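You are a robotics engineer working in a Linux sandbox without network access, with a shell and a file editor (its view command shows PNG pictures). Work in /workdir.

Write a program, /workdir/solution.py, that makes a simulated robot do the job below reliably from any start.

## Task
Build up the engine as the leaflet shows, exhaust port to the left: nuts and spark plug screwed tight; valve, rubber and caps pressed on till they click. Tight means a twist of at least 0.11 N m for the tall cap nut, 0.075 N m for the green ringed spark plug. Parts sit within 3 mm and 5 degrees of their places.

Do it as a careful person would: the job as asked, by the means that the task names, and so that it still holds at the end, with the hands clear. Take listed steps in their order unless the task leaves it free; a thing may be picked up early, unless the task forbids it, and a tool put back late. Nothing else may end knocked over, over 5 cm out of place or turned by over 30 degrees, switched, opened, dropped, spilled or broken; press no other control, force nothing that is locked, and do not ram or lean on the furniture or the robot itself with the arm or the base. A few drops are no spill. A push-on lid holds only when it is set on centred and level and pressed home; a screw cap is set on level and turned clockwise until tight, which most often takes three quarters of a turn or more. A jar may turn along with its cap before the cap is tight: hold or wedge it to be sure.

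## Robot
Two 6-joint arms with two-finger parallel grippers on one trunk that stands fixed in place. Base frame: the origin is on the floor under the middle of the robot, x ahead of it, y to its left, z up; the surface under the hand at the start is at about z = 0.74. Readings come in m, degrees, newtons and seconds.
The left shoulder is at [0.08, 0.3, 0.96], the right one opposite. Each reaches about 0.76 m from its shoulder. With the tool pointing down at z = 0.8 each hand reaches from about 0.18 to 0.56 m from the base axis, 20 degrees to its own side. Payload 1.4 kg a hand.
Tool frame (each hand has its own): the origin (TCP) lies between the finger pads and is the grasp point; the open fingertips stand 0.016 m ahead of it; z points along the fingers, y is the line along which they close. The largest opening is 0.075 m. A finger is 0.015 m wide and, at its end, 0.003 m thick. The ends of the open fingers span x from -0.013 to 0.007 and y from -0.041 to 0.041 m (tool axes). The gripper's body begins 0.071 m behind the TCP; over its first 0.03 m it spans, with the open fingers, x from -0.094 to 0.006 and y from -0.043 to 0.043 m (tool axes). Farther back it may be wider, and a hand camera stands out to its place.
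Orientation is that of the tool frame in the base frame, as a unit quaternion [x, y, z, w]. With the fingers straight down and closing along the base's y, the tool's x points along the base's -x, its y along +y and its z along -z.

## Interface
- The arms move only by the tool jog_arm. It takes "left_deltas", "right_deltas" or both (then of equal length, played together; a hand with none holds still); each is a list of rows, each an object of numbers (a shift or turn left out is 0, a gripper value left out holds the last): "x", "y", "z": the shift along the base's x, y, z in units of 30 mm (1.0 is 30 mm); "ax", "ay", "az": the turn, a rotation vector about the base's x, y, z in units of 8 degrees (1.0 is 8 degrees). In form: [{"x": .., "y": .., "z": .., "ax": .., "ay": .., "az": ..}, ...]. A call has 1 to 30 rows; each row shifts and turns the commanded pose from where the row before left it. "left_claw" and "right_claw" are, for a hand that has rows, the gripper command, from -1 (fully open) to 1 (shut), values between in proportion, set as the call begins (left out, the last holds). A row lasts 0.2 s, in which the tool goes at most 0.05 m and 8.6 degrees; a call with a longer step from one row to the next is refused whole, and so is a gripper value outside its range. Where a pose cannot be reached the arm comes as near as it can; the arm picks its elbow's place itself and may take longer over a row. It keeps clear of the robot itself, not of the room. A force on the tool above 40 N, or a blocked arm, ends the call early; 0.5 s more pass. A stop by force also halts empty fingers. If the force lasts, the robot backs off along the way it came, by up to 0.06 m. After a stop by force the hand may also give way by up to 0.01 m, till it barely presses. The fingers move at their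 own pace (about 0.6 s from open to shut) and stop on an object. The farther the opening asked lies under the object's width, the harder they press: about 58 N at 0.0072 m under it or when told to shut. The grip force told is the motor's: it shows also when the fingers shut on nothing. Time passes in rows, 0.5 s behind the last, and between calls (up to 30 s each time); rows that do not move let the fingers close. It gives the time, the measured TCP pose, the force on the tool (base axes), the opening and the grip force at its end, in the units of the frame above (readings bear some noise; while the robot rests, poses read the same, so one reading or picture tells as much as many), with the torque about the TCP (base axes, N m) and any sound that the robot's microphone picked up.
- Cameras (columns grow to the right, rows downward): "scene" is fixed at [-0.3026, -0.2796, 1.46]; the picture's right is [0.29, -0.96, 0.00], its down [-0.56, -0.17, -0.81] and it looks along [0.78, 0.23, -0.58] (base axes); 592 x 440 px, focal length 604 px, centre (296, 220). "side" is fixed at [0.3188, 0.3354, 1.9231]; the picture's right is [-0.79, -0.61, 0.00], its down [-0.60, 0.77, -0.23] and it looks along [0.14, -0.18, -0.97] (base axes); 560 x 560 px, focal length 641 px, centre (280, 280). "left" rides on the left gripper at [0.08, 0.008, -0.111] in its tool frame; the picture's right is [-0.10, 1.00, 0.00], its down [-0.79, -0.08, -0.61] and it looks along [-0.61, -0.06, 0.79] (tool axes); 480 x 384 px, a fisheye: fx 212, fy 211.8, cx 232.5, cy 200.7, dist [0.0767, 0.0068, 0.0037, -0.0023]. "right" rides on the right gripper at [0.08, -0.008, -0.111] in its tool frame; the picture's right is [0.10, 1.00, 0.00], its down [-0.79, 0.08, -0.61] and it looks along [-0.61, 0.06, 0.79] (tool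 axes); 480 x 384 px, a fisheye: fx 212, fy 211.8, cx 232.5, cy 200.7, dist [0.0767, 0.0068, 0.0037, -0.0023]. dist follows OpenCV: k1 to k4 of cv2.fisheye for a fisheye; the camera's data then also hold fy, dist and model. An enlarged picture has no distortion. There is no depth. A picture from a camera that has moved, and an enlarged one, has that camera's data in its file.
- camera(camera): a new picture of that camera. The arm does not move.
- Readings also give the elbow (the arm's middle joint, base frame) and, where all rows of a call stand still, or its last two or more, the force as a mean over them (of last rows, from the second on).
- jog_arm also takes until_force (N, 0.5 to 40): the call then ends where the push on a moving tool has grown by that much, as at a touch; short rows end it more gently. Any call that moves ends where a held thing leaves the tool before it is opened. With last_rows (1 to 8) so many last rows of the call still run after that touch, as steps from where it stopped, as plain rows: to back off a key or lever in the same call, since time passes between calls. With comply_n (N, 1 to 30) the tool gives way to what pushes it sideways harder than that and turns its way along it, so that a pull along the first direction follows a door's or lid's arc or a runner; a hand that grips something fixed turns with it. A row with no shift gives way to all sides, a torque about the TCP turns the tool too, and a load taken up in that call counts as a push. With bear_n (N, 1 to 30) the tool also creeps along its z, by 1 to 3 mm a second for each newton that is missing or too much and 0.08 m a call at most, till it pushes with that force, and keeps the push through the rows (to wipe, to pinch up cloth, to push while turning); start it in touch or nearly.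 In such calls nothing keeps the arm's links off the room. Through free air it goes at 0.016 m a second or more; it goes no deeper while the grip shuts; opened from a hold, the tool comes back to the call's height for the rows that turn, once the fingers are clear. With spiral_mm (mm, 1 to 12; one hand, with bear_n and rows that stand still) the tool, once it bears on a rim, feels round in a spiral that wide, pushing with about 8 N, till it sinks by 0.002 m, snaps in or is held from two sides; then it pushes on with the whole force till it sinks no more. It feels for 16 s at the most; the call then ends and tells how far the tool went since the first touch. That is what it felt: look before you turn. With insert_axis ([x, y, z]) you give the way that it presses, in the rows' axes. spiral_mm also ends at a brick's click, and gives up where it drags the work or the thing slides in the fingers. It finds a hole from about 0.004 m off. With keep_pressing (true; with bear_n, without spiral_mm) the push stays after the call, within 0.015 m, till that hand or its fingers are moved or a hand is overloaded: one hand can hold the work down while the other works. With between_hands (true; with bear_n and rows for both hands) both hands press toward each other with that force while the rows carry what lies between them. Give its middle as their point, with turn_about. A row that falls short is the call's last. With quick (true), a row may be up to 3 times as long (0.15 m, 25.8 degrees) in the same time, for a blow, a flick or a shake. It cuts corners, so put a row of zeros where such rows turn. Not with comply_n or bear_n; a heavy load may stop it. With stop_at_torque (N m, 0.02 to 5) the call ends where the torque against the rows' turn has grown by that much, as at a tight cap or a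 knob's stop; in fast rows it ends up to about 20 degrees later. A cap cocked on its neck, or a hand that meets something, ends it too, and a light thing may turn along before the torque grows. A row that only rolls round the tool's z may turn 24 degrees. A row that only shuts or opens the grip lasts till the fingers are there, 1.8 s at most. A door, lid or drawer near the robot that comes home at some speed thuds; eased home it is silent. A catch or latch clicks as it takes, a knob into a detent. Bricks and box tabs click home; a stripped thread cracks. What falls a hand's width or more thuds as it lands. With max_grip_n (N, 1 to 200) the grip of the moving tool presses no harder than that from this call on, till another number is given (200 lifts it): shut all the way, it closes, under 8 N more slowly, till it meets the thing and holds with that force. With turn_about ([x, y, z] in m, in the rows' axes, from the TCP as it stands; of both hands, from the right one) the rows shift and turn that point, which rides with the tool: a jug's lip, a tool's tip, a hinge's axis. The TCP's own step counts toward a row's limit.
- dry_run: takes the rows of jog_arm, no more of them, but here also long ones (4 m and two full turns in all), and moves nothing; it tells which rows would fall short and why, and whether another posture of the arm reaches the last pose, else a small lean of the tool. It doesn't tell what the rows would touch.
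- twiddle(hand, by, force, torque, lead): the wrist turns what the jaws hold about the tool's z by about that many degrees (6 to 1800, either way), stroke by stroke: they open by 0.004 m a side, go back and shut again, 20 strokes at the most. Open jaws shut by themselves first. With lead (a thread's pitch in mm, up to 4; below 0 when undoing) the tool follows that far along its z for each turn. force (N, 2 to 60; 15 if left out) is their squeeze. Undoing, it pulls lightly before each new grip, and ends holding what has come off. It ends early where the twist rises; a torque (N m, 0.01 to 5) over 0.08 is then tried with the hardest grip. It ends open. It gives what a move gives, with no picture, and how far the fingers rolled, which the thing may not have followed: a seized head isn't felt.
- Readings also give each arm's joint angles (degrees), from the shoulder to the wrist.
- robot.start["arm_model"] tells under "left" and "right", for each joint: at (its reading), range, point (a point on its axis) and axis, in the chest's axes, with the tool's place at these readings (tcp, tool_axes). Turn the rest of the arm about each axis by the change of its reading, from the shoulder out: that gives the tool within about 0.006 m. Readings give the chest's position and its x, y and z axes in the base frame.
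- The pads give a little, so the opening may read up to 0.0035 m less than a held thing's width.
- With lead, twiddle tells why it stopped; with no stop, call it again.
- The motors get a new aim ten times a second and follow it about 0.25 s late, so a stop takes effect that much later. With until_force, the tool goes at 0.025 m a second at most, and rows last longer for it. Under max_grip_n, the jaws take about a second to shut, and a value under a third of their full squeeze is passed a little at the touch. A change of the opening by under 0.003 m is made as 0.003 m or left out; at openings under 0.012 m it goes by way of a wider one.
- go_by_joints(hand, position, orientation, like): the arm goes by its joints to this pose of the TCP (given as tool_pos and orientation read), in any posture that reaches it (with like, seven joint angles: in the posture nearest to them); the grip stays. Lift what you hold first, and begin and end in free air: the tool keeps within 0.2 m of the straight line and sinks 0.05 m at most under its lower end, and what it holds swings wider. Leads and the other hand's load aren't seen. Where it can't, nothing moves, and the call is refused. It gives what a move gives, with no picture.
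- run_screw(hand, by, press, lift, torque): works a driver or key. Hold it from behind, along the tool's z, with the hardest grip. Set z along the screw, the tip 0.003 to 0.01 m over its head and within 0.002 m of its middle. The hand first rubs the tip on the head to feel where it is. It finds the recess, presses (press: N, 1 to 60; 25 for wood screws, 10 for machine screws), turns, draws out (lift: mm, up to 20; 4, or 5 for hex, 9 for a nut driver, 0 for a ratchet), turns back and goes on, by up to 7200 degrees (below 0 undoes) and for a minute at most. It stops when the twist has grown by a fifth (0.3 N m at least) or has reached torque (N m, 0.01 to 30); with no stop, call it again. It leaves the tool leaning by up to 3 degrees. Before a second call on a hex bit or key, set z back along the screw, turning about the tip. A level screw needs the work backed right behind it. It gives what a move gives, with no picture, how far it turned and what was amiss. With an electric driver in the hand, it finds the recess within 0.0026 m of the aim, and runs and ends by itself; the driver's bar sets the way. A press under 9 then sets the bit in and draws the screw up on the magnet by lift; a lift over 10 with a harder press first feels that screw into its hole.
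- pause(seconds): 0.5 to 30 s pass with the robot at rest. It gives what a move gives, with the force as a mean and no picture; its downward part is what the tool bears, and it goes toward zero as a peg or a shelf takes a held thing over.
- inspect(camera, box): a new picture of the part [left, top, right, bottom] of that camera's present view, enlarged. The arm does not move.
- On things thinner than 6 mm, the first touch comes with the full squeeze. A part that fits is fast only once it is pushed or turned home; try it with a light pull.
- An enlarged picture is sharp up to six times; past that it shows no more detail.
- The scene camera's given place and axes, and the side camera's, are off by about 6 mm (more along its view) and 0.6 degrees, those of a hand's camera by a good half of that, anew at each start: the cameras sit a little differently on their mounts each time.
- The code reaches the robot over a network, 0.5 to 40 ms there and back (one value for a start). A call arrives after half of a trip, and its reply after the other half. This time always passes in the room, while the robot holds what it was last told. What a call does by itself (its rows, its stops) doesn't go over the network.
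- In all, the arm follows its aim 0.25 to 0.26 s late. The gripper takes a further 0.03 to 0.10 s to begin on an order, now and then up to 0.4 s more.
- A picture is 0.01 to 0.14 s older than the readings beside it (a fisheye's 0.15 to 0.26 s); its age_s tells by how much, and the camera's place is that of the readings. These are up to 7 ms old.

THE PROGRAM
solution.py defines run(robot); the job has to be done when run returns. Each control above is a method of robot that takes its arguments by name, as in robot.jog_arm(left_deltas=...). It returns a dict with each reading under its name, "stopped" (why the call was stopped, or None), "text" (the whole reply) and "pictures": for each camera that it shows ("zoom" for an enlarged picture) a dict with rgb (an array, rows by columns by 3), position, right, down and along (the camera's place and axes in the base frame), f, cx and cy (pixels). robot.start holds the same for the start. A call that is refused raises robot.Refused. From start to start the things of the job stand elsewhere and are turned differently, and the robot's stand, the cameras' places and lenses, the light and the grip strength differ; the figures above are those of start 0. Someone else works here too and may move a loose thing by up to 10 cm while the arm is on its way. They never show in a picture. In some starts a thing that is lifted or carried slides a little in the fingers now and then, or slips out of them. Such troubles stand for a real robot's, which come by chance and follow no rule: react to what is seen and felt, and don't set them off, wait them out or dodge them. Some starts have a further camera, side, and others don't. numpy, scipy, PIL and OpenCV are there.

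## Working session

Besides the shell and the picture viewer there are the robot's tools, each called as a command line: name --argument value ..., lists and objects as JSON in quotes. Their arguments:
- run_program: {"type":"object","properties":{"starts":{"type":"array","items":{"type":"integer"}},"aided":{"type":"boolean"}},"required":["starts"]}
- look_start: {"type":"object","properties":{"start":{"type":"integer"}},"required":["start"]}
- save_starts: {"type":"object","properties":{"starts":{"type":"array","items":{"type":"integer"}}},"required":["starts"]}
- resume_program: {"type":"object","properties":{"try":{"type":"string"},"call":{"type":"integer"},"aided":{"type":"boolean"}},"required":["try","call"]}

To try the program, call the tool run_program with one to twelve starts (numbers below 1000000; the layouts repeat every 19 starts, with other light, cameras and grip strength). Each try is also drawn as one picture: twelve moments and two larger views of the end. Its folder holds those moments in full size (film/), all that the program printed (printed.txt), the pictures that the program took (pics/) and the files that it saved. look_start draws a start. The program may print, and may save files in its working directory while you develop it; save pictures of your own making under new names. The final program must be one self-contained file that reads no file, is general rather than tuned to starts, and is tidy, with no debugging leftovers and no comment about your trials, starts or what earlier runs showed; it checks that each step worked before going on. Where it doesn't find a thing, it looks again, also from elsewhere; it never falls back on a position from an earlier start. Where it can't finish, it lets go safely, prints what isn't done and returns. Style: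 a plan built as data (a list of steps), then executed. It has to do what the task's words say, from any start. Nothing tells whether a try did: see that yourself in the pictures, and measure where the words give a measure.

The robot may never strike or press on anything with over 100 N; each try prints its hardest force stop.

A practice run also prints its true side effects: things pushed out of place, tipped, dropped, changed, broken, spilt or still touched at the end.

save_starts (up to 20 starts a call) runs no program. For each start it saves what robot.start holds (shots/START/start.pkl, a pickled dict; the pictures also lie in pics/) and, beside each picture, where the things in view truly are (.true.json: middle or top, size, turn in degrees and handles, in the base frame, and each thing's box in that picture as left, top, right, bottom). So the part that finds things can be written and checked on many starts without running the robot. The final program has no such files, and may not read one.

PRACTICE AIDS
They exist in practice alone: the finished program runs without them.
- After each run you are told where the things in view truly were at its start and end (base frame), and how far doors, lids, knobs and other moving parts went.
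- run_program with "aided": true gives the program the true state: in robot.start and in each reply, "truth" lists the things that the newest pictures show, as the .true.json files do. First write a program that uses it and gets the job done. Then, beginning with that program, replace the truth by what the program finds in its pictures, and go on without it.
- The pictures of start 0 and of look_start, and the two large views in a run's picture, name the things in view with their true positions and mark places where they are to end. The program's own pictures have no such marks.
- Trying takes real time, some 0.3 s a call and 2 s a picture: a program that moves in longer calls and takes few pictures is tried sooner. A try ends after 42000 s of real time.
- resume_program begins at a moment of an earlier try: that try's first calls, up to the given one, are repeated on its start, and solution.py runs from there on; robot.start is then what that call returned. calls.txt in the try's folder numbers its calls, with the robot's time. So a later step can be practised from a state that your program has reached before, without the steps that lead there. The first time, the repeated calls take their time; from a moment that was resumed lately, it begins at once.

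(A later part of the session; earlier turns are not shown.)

View /tmp/a0.png

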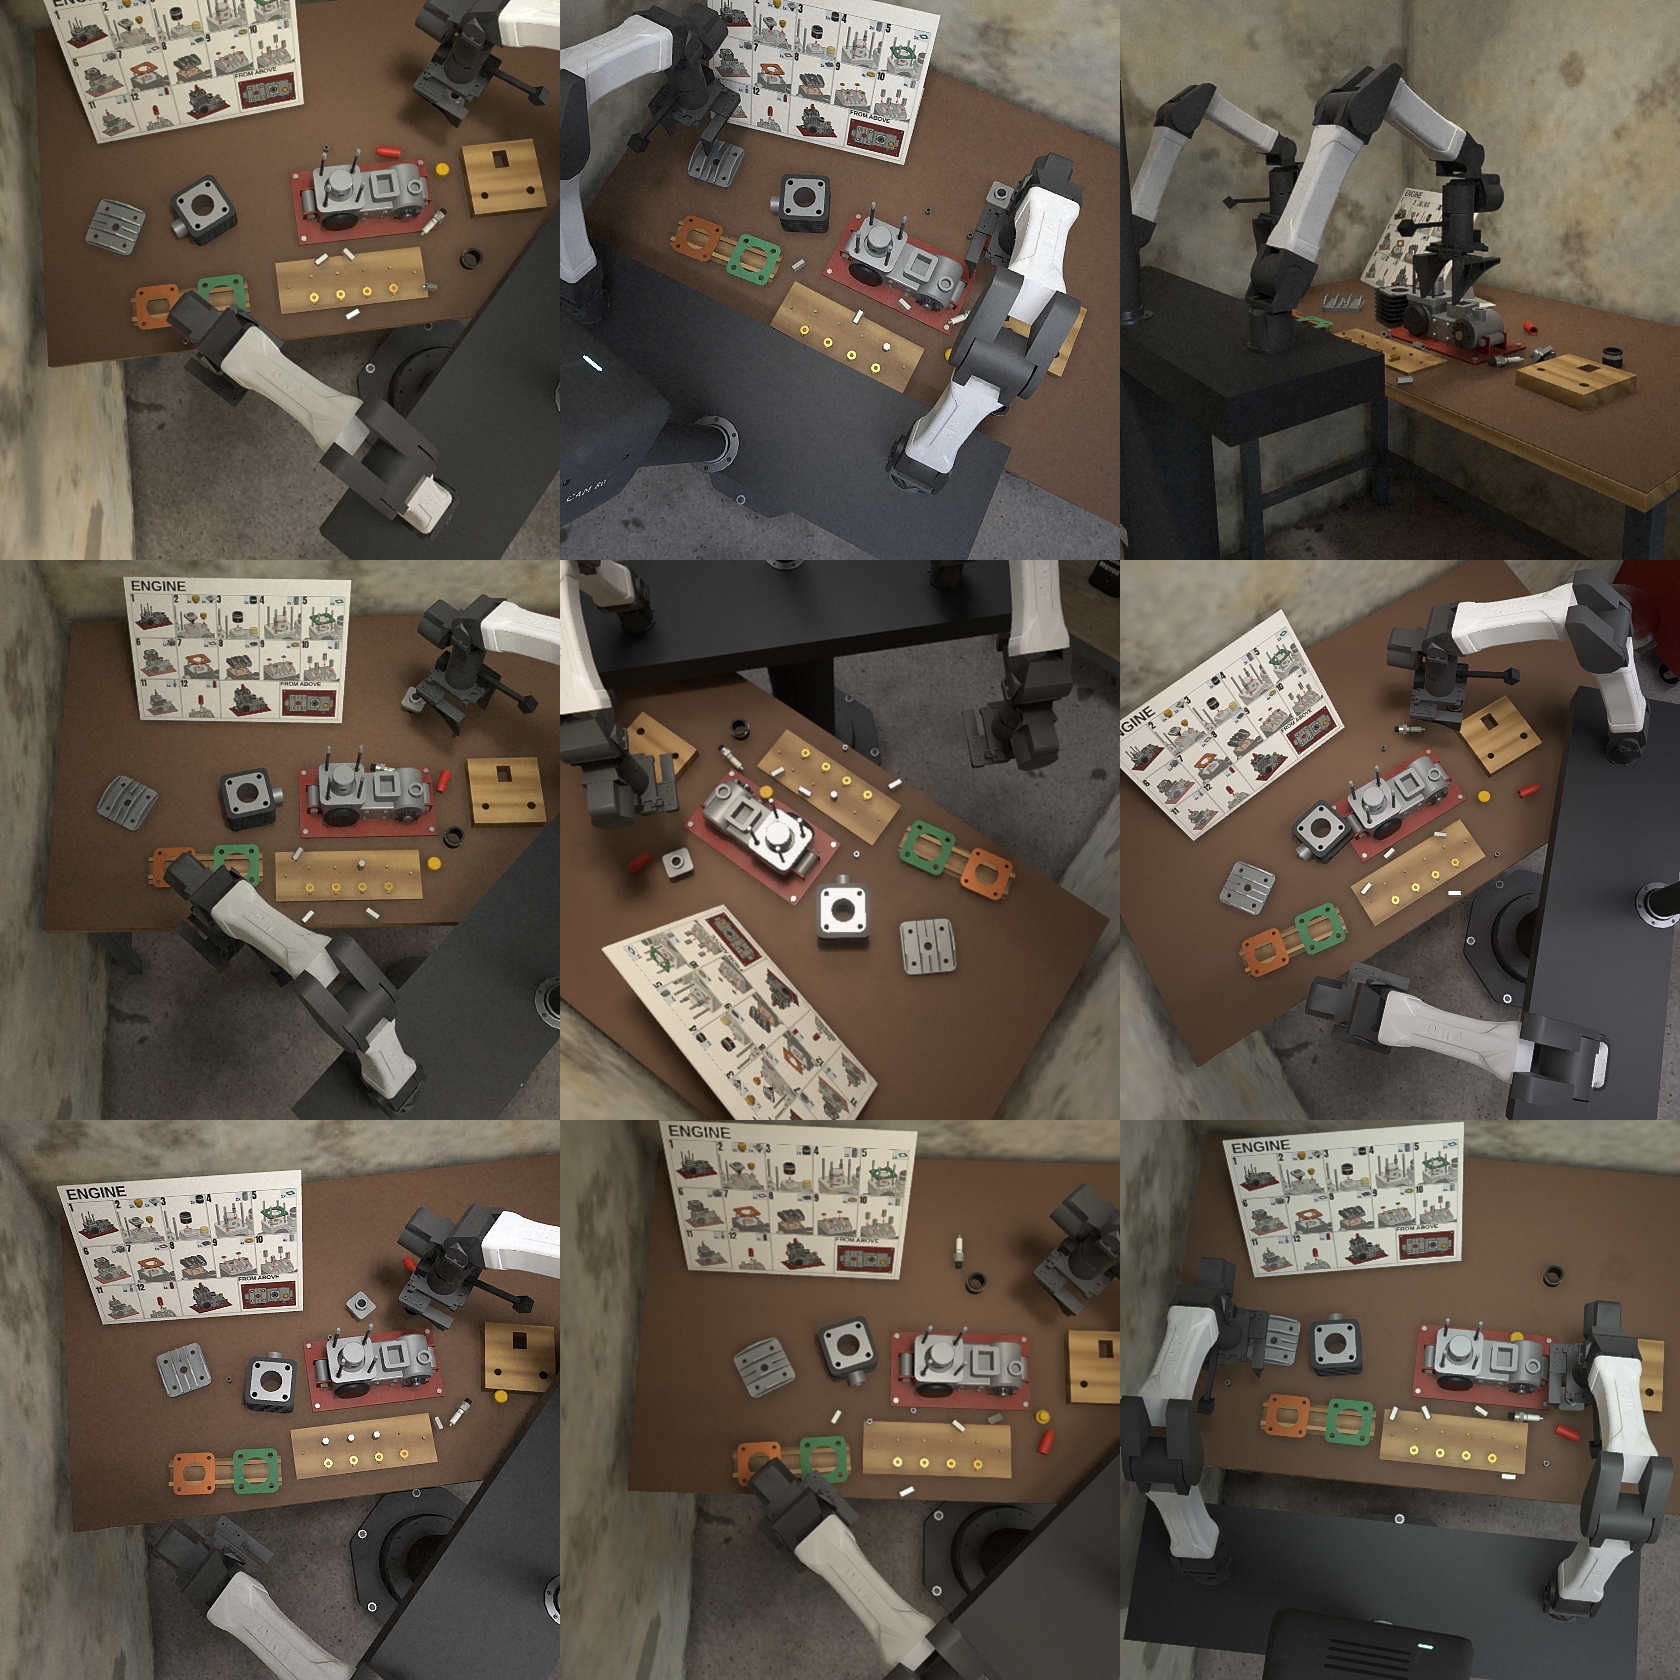

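View /tmp/a1.png

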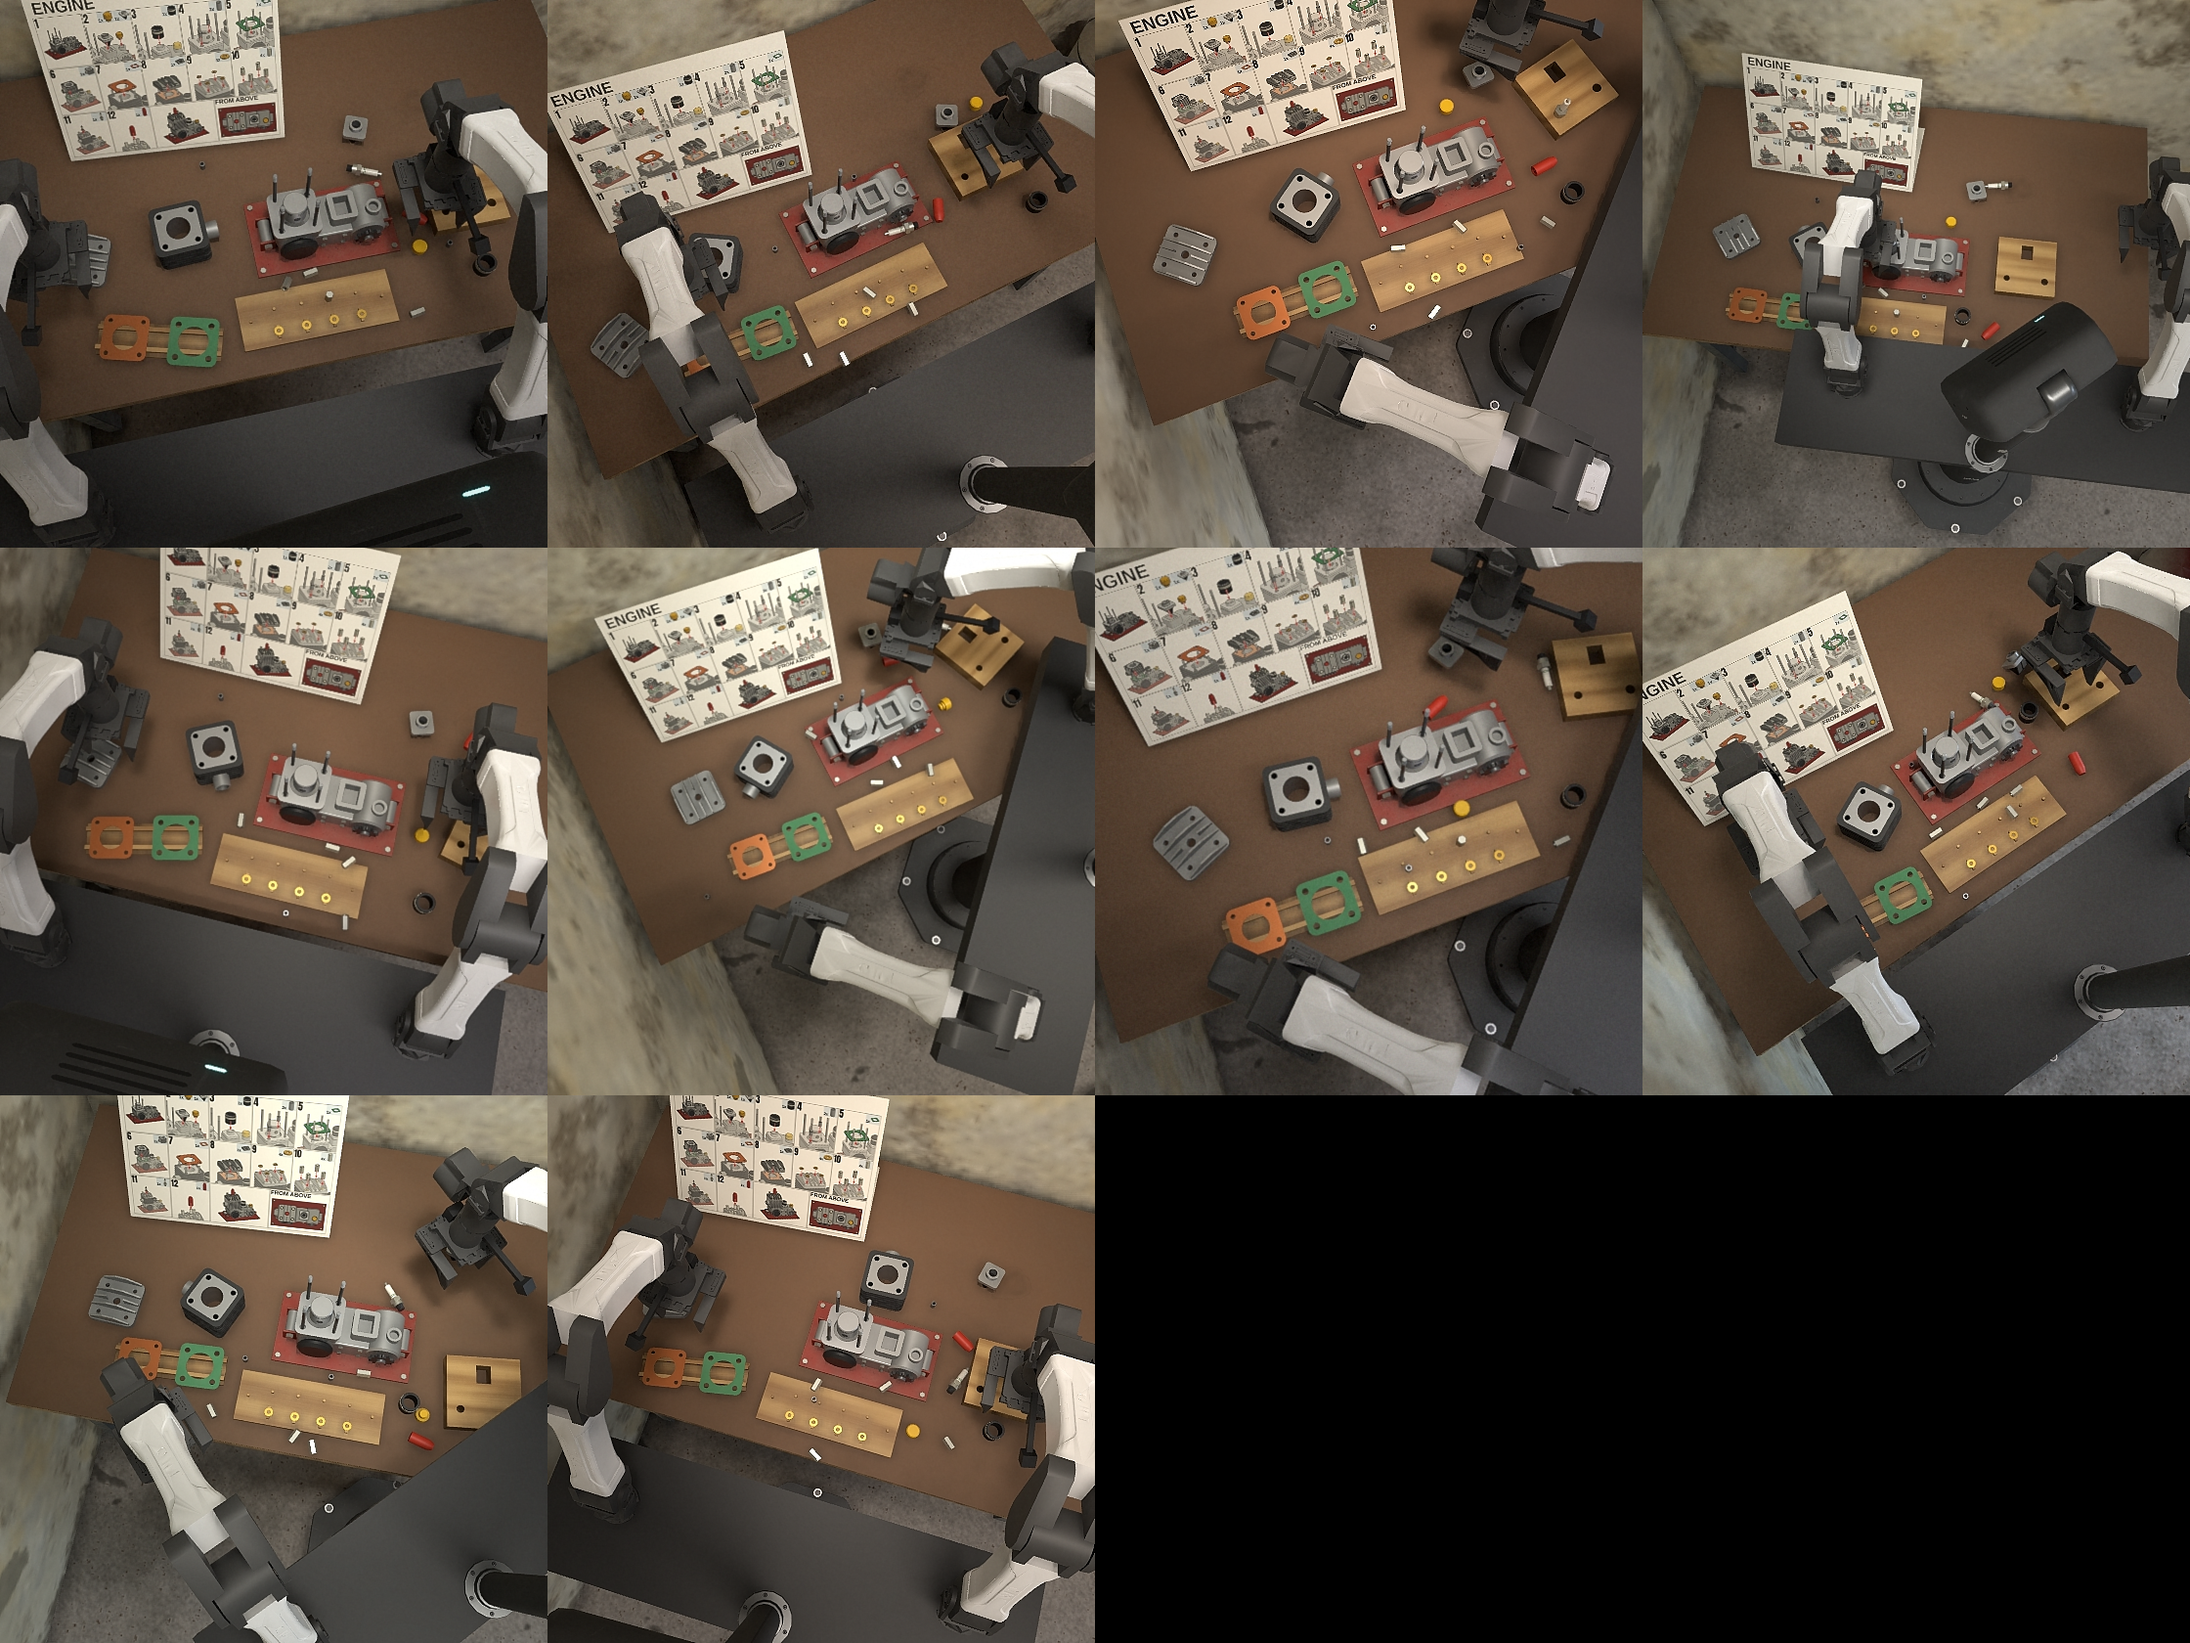

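```bash
cd /workdir; python3 - <<'E'
import pickle,numpy as np,json
np.set_printoptions(precision=3,suppress=True)
for i in range(19):
    s=pickle.load(open(f'shots/{i}/start.pkl','rb'))
    P=s['pictures']
    print(i,list(P),s['left_tool_pos'],s['right_tool_pos'],'scene',P['scene']['position'],P['scene']['along'],P['scene']['f'],P['scene']['rgb'].shape, 'side',P['side']['position'] if 'side' in P else None, P['left']['f'],P['left']['cx'],P['left']['cy'],P['left']['rgb'].shape)
for t in json.load(open('shots/6/pics/000_side.true.json'))['things']:
    if 'valve' in t['name'] or 'rubber' in t['name']: print(t)
E
python3 -c "
import cv2,scipy,numpy;print(cv2.__version__,scipy.__version__,numpy.__version__)"; pip list 2>/dev/null | head -50; which gcc g++ cc; lscpu | grep -E 'Model name|Flags' | cut -c1-600
```

```text
0 ['scene', 'right', 'left', 'side'] [0.3982, 0.3018, 0.8829] [0.3982, -0.3049, 0.8835] scene [-0.303 -0.28   1.46 ] [ 0.78   0.232 -0.58 ] 604.4 (440, 592, 3) side [0.319 0.335 1.923] 212.0 232.5 200.7 (384, 480, 3)
1 ['scene', 'right', 'left', 'side'] [0.3986, 0.3014, 0.8836] [0.3994, -0.299, 0.8834] scene [ 0.409 -0.773  1.472] [-0.143  0.707 -0.693] 523.3 (440, 592, 3) side [ 0.041 -0.19   1.812] 212.0 232.5 200.7 (384, 480, 3)
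2 ['scene', 'right', 'left', 'side'] [0.3986, 0.3009, 0.8835] [0.4003, -0.2994, 0.8837] scene [ 0.438 -0.802  1.666] [ 0.001  0.624 -0.782] 460.3 (440, 592, 3) side [-0.411 -1.131  1.164] 212.0 232.5 200.7 (384, 480, 3)
3 ['scene', 'right', 'left', 'side'] [0.3966, 0.3023, 0.8906] [0.3997, -0.3064, 0.8838] scene [0.651 0.445 1.84 ] [-0.126 -0.356 -0.926] 515.9 (440, 592, 3) side [0.147 0.474 2.162] 212.0 232.5 200.7 (384, 480, 3)
4 ['scene', 'right', 'left', 'side'] [0.3993, 0.3069, 0.8842] [0.3985, -0.3009, 0.8829] scene [0.428 0.458 2.154] [ 0.096 -0.282 -0.955] 604.4 (440, 592, 3) side [ 0.815 -0.034  1.825] 212.0 232.5 200.7 (384, 480, 3)
5 ['scene', 'right', 'left', 'side'] [0.3996, 0.2991, 0.8872] [0.3992, -0.3066, 0.8826] scene [-0.03  -0.301  1.739] [ 0.456  0.262 -0.851] 531.3 (440, 592, 3) side [0.396 0.261 1.9  ] 212.0 232.5 200.7 (384, 480, 3)
6 ['scene', 'right', 'left', 'side'] [0.3987, 0.3003, 0.8834] [0.3989, -0.301, 0.8827] scene [-0.29  -0.282  1.436] [ 0.782  0.244 -0.573] 604.4 (440, 592, 3) side [0.391 0.215 1.862] 212.0 232.5 200.7 (384, 480, 3)
7 ['scene', 'right', 'left', 'side'] [0.3998, 0.3062, 0.884] [0.3981, -0.3038, 0.8835] scene [-0.419 -0.525  1.764] [ 0.661  0.379 -0.648] 604.4 (440, 592, 3) side [0.421 0.267 1.917] 212.0 232.5 200.7 (384, 480, 3)
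8 ['scene', 'right', 'left', 'side'] [0.3982, 0.3046, 0.8831] [0.399, -0.3061, 0.8829] scene [-0.053  0.326  1.715] [ 0.472 -0.364 -0.803] 587.4 (440, 592, 3) side [ 0.095 -0.025  2.206] 212.0 232.5 200.7 (384, 480, 3)
9 ['scene', 'right', 'left', 'side'] [0.3995, 0.3067, 0.883] [0.3982, -0.306, 0.8834] scene [ 0.808 -0.433  1.66 ] [-0.342  0.42  -0.841] 468.1 (440, 592, 3) side [0.05  0.047 1.808] 212.0 232.5 200.7 (384, 480, 3)
10 ['scene', 'right', 'left', 'side'] [0.4006, 0.301, 0.8842] [0.3981, -0.3012, 0.883] scene [-0.174 -0.361  1.712] [ 0.537  0.338 -0.773] 596.0 (440, 592, 3) side [0.086 0.228 1.921] 212.0 232.5 200.7 (384, 480, 3)
11 ['scene', 'right', 'left', 'side'] [0.399, 0.3001, 0.8834] [0.3998, -0.3009, 0.8834] scene [-0.139 -0.176  1.624] [ 0.576  0.225 -0.786] 552.7 (440, 592, 3) side [0.409 0.306 1.868] 212.0 232.5 200.7 (384, 480, 3)
12 ['scene', 'right', 'left', 'side'] [0.3072, 0.3044, 0.8816] [0.3998, -0.3043, 0.883] scene [ 0.554 -0.355  1.74 ] [-0.183  0.499 -0.847] 604.4 (440, 592, 3) side [-0.173  0.123  2.216] 212.0 232.5 200.7 (384, 480, 3)
13 ['scene', 'right', 'left', 'side'] [0.3979, 0.2998, 0.8833] [0.3994, -0.2966, 0.8829] scene [ 0.457 -0.713  1.607] [-0.06   0.616 -0.785] 501.7 (440, 592, 3) side [ 0.072 -0.066  1.894] 212.0 232.5 200.7 (384, 480, 3)
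14 ['scene', 'right', 'left', 'side'] [0.3994, 0.2985, 0.8836] [0.399, -0.3061, 0.8831] scene [-0.239 -0.171  1.635] [ 0.696  0.03  -0.718] 604.4 (440, 592, 3) side [0.428 0.256 1.89 ] 212.0 232.5 200.7 (384, 480, 3)
15 ['scene', 'right', 'left', 'side'] [0.3979, 0.306, 0.8833] [0.399, -0.3009, 0.8826] scene [-0.302 -0.272  1.453] [ 0.781  0.235 -0.579] 604.4 (440, 592, 3) side [0.371 0.272 1.861] 212.0 232.5 200.7 (384, 480, 3)
16 ['scene', 'right', 'left', 'side'] [0.3985, 0.2999, 0.8832] [0.3997, -0.2972, 0.8842] scene [ 0.325 -1.134  1.57 ] [-0.004  0.842 -0.54 ] 604.4 (440, 592, 3) side [0.09  0.267 1.835] 212.0 232.5 200.7 (384, 480, 3)
17 ['scene', 'right', 'left', 'side'] [0.4002, 0.2997, 0.8832] [0.3997, -0.301, 0.8823] scene [-0.295 -0.285  1.474] [ 0.765  0.253 -0.593] 593.9 (440, 592, 3) side [0.194 0.256 1.903] 212.0 232.5 200.7 (384, 480, 3)
18 ['scene', 'right', 'left', 'side'] [0.3997, 0.3061, 0.8832] [0.3993, -0.3068, 0.8829] scene [ 0.149 -0.833  1.182] [ 0.402  0.831 -0.385] 604.4 (440, 592, 3) side [ 0.124 -0.05   1.87 ] 212.0 232.5 200.7 (384, 480, 3)
{'name': 'reed valve', 'centre': [0.553, -0.252, 0.762], 'size': [0.044, 0.048, 0.044], 'yaw': -102.0, 'tilt': 0, 'foot_top_z': [0.74, 0.784], 'box': [346, 172, 376, 200]}
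{'name': 'inlet rubber', 'centre': [0.468, -0.33, 0.755], 'size': [0.036, 0.036, 0.03], 'yaw': 23.0, 'tilt': 0, 'foot_top_z': [0.74, 0.77], 'box': [405, 187, 417, 195]}
4.12.0 1.16.1 2.3.5which: no gcc in (/usr/local/sbin:/usr/local/bin:/usr/sbin:/usr/bin:/sbin:/bin)
which: no g++ in (/usr/local/sbin:/usr/local/bin:/usr/sbin:/usr/bin:/sbin:/bin)
which: no cc in (/usr/local/sbin:/usr/local/bin:/usr/sbin:/usr/bin:/sbin:/bin)
bash: lscpu: command not found
```

```bash
mkdir -p /workdir/dev && cd /workdir/dev && cat > kin0.py <<'E'
import numpy as np, pickle
from scipy.spatial.transform import Rotation as Rot
def rv(v): return Rot.from_rotvec(v).as_matrix()
class Chain:
    def __init__(s, start, side):
        m=start['arm_model'][side]; k=[0,1,3,4,5,6]
        s.at=np.radians(np.array(m['at'])[k]); s.rng=np.radians(np.array(m['range'])[k])
        c=np.array(start['chest position'])
        s.pt=np.array(m['point'])[k]+c; s.ax=np.array(m['axis'])[k]; s.ax/=np.linalg.norm(s.ax,axis=1)[:,None]
        s.T0=np.eye(4); s.T0[:3,:3]=Rot.from_quat(start[side+'_orientation']).as_matrix(); s.T0[:3,3]=start[side+'_tool_pos']
    def fk(s,q,jac=False):
        T=np.eye(4); P=[];A=[]
        for p,a,d in zip(s.pt,s.ax,q-s.at):
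            P.append(T[:3,:3]@p+T[:3,3]);A.append(T[:3,:3]@a)
            E=np.eye(4);E[:3,:3]=rv(a*d);E[:3,3]=p-E[:3,:3]@p;T=T@E
        T=T@s.T0
        if jac:
            P=np.array(P);A=np.array(A)
            return T,np.vstack([np.cross(A,T[:3,3]-P).T,A.T])
        return T
    def ik(s,T,q=None,n=60):
        q=s.at.copy() if q is None else q.copy()
        for i in range(n):
            F,J=s.fk(q,True)
            e=np.r_[T[:3,3]-F[:3,3],Rot.from_matrix(T[:3,:3]@F[:3,:3].T).as_rotvec()*.2]
            if np.linalg.norm(e)<1e-5: break
            J[3:]*=.2
            d=J.T@np.linalg.solve(J@J.T+1e-5*np.eye(6),e)
            d*=min(1,.4/np.abs(d).max())
            q=np.clip(q+d,s.rng[:,0],s.rng[:,1])
        return q,np.linalg.norm(e)
DOWN=np.diag([-1.,1,-1])
def pose(p,yaw=0,pitch=0,roll=0):
    T=np.eye(4);T[:3,3]=p;T[:3,:3]=rv([0,0,np.radians(yaw)])@rv([0,np.radians(-pitch),0])@rv([np.radians(roll),0,0])@DOWN;return T
E
python3 - <<'E'
from kin0 import *
np.set_printoptions(precision=4,suppress=True,linewidth=150)
s=pickle.load(open('../shots/0/start.pkl','rb'))
for side in ('left','right'):
    c=Chain(s,side)
    T,J=c.fk(np.radians([0,0,90,0,90,0]),True);print(T)
c=Chain(s,'left')
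print('reach: rows z, cols radial distance from base axis (0.06,0.3); min |pitch| needed for yaw0')
for z in (.75,.8,.85,.9,.95,1.0,1.05,1.1):
    row=[]
    for r in np.arange(.1,.8,.05):
        best=None
        for pitch in sorted(range(-60,91,5),key=abs):
            q,e=c.ik(pose([.06+r,.3,z],0,pitch))
            if e<1e-3: best=pitch;break
        row.append(best)
    print(z,row)
print(np.arange(.1,.8,.05))
for yaw in (60,90,110):
  print('yaw',yaw)
  for z in (.75,.9,.95,1.0):
    row=[]
    for r in np.arange(.1,.8,.05):
        q,e=c.ik(pose([.06+r,.3,z],yaw,0))
        row.append(int(e<1e-3))
    print(z,row)
E
```

```text
[[ 0.0001 -0.0015  1.      0.5657]
 [ 0.0002  1.      0.0015  0.3001]
 [-1.      0.0002  0.0001  1.2402]
 [ 0.      0.      0.      1.    ]]
[[-0.     -0.0008  1.      0.5655]
 [ 0.0005  1.      0.0008 -0.3002]
 [-1.      0.0005 -0.      1.2401]
 [ 0.      0.      0.      1.    ]]
reach: rows z, cols radial distance from base axis (0.06,0.3); min |pitch| needed for yaw0
0.75 [0, 0, 0, 0, 0, 0, 0, 0, 5, 15, 30, 40, 55, 80]
0.8 [0, 0, 0, 0, 0, 0, 0, 0, 5, 15, 30, 40, 55, 75]
0.85 [0, 0, 0, 0, 0, 0, 0, 0, 10, 20, 30, 45, 55, 75]
0.9 [0, 0, 0, 0, 0, 0, 0, 0, 10, 25, 35, 45, 60, 75]
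0.95 [0, 0, 0, 0, 0, 0, 0, 10, 15, 30, 40, 50, 60, 80]
1.0 [0, 0, 0, 0, 0, 0, 10, 15, 25, 35, 45, 55, 65, 80]
1.05 [20, 10, 5, 5, 10, 10, 15, 20, 30, 40, 50, 60, 70, 90]
1.1 [35, 25, 20, 20, 20, 20, 25, 30, 40, 50, 55, 65, 80, None]
[0.1  0.15 0.2  0.25 0.3  0.35 0.4  0.45 0.5  0.55 0.6  0.65 0.7  0.75]
yaw 60
0.75 [1, 1, 1, 1, 1, 1, 1, 1, 1, 0, 0, 0, 0, 0]
0.9 [1, 1, 1, 1, 1, 1, 1, 1, 0, 0, 0, 0, 0, 0]
0.95 [1, 1, 1, 1, 1, 1, 1, 0, 0, 0, 0, 0, 0, 0]
1.0 [0, 1, 1, 1, 1, 1, 0, 0, 0, 0, 0, 0, 0, 0]
yaw 90
0.75 [1, 1, 1, 1, 1, 1, 1, 1, 1, 0, 0, 0, 0, 0]
0.9 [1, 1, 1, 1, 1, 1, 1, 1, 0, 0, 0, 0, 0, 0]
0.95 [1, 1, 1, 1, 1, 1, 1, 1, 0, 0, 0, 0, 0, 0]
1.0 [0, 1, 1, 1, 1, 1, 0, 0, 0, 0, 0, 0, 0, 0]
yaw 110
0.75 [0, 1, 1, 1, 1, 1, 1, 1, 1, 1, 0, 0, 0, 0]
0.9 [1, 1, 1, 1, 1, 1, 1, 1, 1, 0, 0, 0, 0, 0]
0.95 [1, 1, 1, 1, 1, 1, 1, 1, 0, 0, 0, 0, 0, 0]
1.0 [0, 1, 1, 1, 1, 1, 1, 0, 0, 0, 0, 0, 0, 0]
```

```bash
cd /workdir; cat > solution.py <<'E'
import numpy as np, time, pickle, os
from scipy.spatial.transform import Rotation as Rot
def run(robot):
    print(os.getcwd(), os.listdir('.'), os.cpu_count())
    def show(tag,r,h='left'):
        print(tag,'t',r['t'],r[h+'_tool_pos'],r[h+'_orientation'],r[h+'_ft_force'],r[h+'_ft_torque'],r[h+'_joint angles'],r[h+'_opening'],r['stopped'],list(r.get('pictures',{})), 'real %.2f'%(time.time()-t0))
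    t0=time.time()
    show('start',robot.start)
    r=robot.jog_arm(left_deltas=[{'z':1}]*4,right_deltas=[{'z':1}]*4); show('up',r); print(r['text'])
    r=robot.pause(seconds=1); show('pause',r)
    for i in range(3):
        r=robot.jog_arm(left_deltas=[{}]); show('zero',r)
    for i in range(6):
        r=robot.jog_arm(left_deltas=[{'x':1/30}]); show('x+1',r)
    for i in range(6):
        r=robot.jog_arm(left_deltas=[{'x':-1/30}]); show('x-1',r)
    for i in range(6):
        r=robot.jog_arm(left_deltas=[{'y':1/30}]); show('y+1',r)
    for i in range(6):
        r=robot.jog_arm(left_deltas=[{'y':-1/30}]); show('y-1',r)
    for i in range(6):
        r=robot.jog_arm(left_deltas=[{'z':-1/30}]); show('z-1',r)
    for i in range(6):
        r=robot.jog_arm(left_deltas=[{'z':1/30}]); show('z+1',r)
    r=robot.jog_arm(left_deltas=[{'y':1}]*4,right_deltas=[{'y':-1}]*4); show('out',r)
    r=robot.dry_run(left_deltas=[{'x':10}]); print(r['text'])
    for b in ([280,140,373,233],[350,150,443,243],[160,165,253,258],[70,180,163,273],[180,250,273,343],[270,240,363,333],[350,235,443,328],[455,130,548,223]):
        r=robot.inspect(camera='side',box=b); print('real %.2f'%(time.time()-t0))
    for b in ([265,200,363,273],[265,250,363,323],[320,270,418,343],[205,150,303,223],[180,270,278,343]):
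        r=robot.inspect(camera='scene',box=b); print('real %.2f'%(time.time()-t0))
    r=robot.camera(camera='left'); print('real %.2f'%(time.time()-t0))
    r=robot.inspect(camera='left',box=[160,120,320,248]); print(r['text'],{k:(v if k!='rgb' else v.shape) for k,v in r['pictures']['zoom'].items()})
    r=robot.inspect(camera='left',box=[0,0,480,384]); print(r['text'],{k:(v if k!='rgb' else v.shape) for k,v in r['pictures']['zoom'].items()})
    r=robot.inspect(camera='left',box=[20,20,120,120]); print(r['text'],{k:(v if k!='rgb' else v.shape) for k,v in r['pictures']['zoom'].items()})
    print('real %.2f'%(time.time()-t0))
E
```

```text
(no output)
```

run_program --starts '[0]'

```text
start 0: the program ran to its end; ended at 32 s after 60 calls; force stops 0; side effects: none; picture: runs/003_start0/film.png
truly, at the start (base frame, m): base gasket middle [0.546, 0.226, 0.755], turned -135.0 degrees; copper head gasket middle [0.631, 0.312, 0.755], turned -135.0 degrees; finned barrel middle [0.677, 0.128, 0.777], turned -108.0 degrees; cylinder head middle [0.797, 0.244, 0.756], turned -70.0 degrees; hollow dowel middle [0.549, 0.329, 0.748], turned 131.0 degrees; hollow dowel middle [0.577, -0.137, 0.748], turned -74.0 degrees; thick washer middle [0.412, 0.118, 0.756], turned -135.0 degrees; thick washer middle [0.377, 0.083, 0.756], turned -135.0 degrees; thick washer middle [0.342, 0.047, 0.756], turned -135.0 degrees; thick washer middle [0.306, 0.012, 0.756], turned -135.0 degrees; tall cap nut middle [0.446, 0.052, 0.754], turned 167.0 degrees; tall cap nut middle [0.337, 0.097, 0.747], turned -22.0 degrees; tall cap nut middle [0.412, 0.011, 0.754], turned 81.0 degrees; tall cap nut middle [0.253, -0.034, 0.752], turned -47.0 degrees;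 green ringed spark plug middle [0.323, -0.139, 0.757], turned -135.0 degrees; plug cap middle [0.477, -0.206, 0.75], turned 31.0 degrees
truly, at the end (base frame, m): base gasket middle [0.546, 0.226, 0.755], turned -135.0 degrees; copper head gasket middle [0.631, 0.312, 0.755], turned -135.0 degrees; finned barrel middle [0.677, 0.128, 0.777], turned -108.0 degrees; cylinder head middle [0.797, 0.244, 0.756], turned -70.0 degrees; hollow dowel middle [0.549, 0.329, 0.748], turned 131.0 degrees; hollow dowel middle [0.577, -0.137, 0.748], turned -74.0 degrees; thick washer middle [0.412, 0.118, 0.756], turned -135.0 degrees; thick washer middle [0.377, 0.083, 0.756], turned -135.0 degrees; thick washer middle [0.342, 0.047, 0.756], turned -135.0 degrees; thick washer middle [0.306, 0.012, 0.756], turned -135.0 degrees; tall cap nut middle [0.446, 0.052, 0.754], turned 167.0 degrees; tall cap nut middle [0.337, 0.097, 0.747], turned -22.0 degrees; tall cap nut middle [0.412, 0.011, 0.754], turned 81.0 degrees; tall cap nut middle [0.253, -0.034, 0.752], turned -47.0 degrees; green ringed spark plug middle [0.323, -0.139, 0.757], turned -135.0 degrees; plug cap middle [0.477, -0.206, 0.75], turned 31.0 degrees
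 [7.1, -1.2, 3.2] [-0.01, 0.11, -0.03] [0.3, 25.8, 0.0, 69.4, 85.2, 91.1, -1.0] 0.075 None [] real 16.02
z+1 t 26.8 [0.3984, 0.3024, 0.9952] [0.011, 1.0, 0.01, -0.004] [4.5, 0.0, 1.9] [-0.04, 0.05, 0.0] [0.3, 25.8, 0.0, 69.4, 85.2, 91.1, -1.0] 0.075 None [] real 16.41
z+1 t 27.5 [0.3983, 0.3024, 0.9953] [0.011, 1.0, 0.01, -0.004] [4.6, 0.2, 1.1] [-0.03, 0.06, 0.03] [0.3, 25.8, 0.0, 69.4, 85.3, 91.1, -1.0] 0.075 None [] real 16.81
z+1 t 28.2 [0.3982, 0.3024, 0.9953] [0.011, 1.0, 0.01, -0.004] [3.4, 0.7, -0.1] [0.01, 0.06, 0.0] [0.3, 25.8, 0.0, 69.4, 85.3, 91.1, -1.0] 0.075 None [] real 17.24
z+1 t 28.9 [0.3981, 0.3024, 0.9954] [0.012, 1.0, 0.01, -0.005] [2.4, 0.4, -0.9] [0.03, -0.01, -0.01] [0.3, 25.8, 0.0, 69.4, 85.3, 91.1, -1.0] 0.075 None [] real 17.90
z+1 t 29.6 [0.398, 0.3023, 0.9955] [0.012, 1.0, 0.01, -0.005] [0.4, -0.6, -1.5] [0.05, -0.06, -0.03] [0.3, 25.8, 0.0, 69.4, 85.4, 91.1, -1.0] 0.075 None [] real 18.36
z+1 t 30.3 [0.3979, 0.3023, 0.9956] [0.012, 1.0, 0.01, -0.005] [0.0, 0.6, -2.1] [-0.01, -0.05, 0.0] [0.3, 25.8, 0.0, 69.4, 85.4, 91.1, -1.0] 0.075 None [] real 18.78
out t 31.6 [0.3977, 0.4204, 1.0048] [-0.003, 1.0, 0.017, 0.013] [-8.3, -3.5, -6.0] [0.0, -0.05, 0.14] [-17.0, 28.4, 0.0, 63.0, 86.6, 91.4, -16.7] 0.075 None [] real 19.47
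left hand would fall short: row 1 (row 1: joint 4 at its end (1 is at the shoulder); short by 0.298 m and 0.0 degrees; no clear posture reaches the last pose from here)
real 20.13
real 20.54
real 20.89
real 21.22
real 21.59
real 21.95
real 22.28
real 22.63
real 22.96
real 23.28
real 23.61
real 23.96
real 24.36
real 24.83
2.77 times; it has an f, cx and cy of its own {'position': array([0.3149, 0.4265, 1.1141]), 'right': array([0.1023, 0.9941, 0.0346]), 'down': array([ 0.7725, -0.1014,  0.627 ]), 'along': array([ 0.6267, -0.0374, -0.7783]), 'f': 588.2, 'cx': 215.6, 'cy': 292.2, 'age_s': 0.182, 'rgb': (480, 480, 3)}
0.53 times; it has an f, cx and cy of its own {'position': array([0.3149, 0.4266, 1.1142]), 'right': array([0.1029, 0.994 , 0.0345]), 'down': array([ 0.7725, -0.1018,  0.6268]), 'along': array([ 0.6266, -0.0378, -0.7785]), 'f': 111.9, 'cx': 239.8, 'cy': 239.8, 'age_s': 0.169, 'rgb': (480, 480, 3)}
1.32 times; it has an f, cx and cy of its own {'position': array([0.3149, 0.4266, 1.1142]), 'right': array([0.1031, 0.994 , 0.0345]), 'down': array([ 0.7725, -0.102 ,  0.6268]), 'along': array([ 0.6265, -0.0379, -0.7785]), 'f': 279.6, 'cx': 599.4, 'cy': 599.4, 'age_s': 0.179, 'rgb': (480, 480, 3)}
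real 26.23
```

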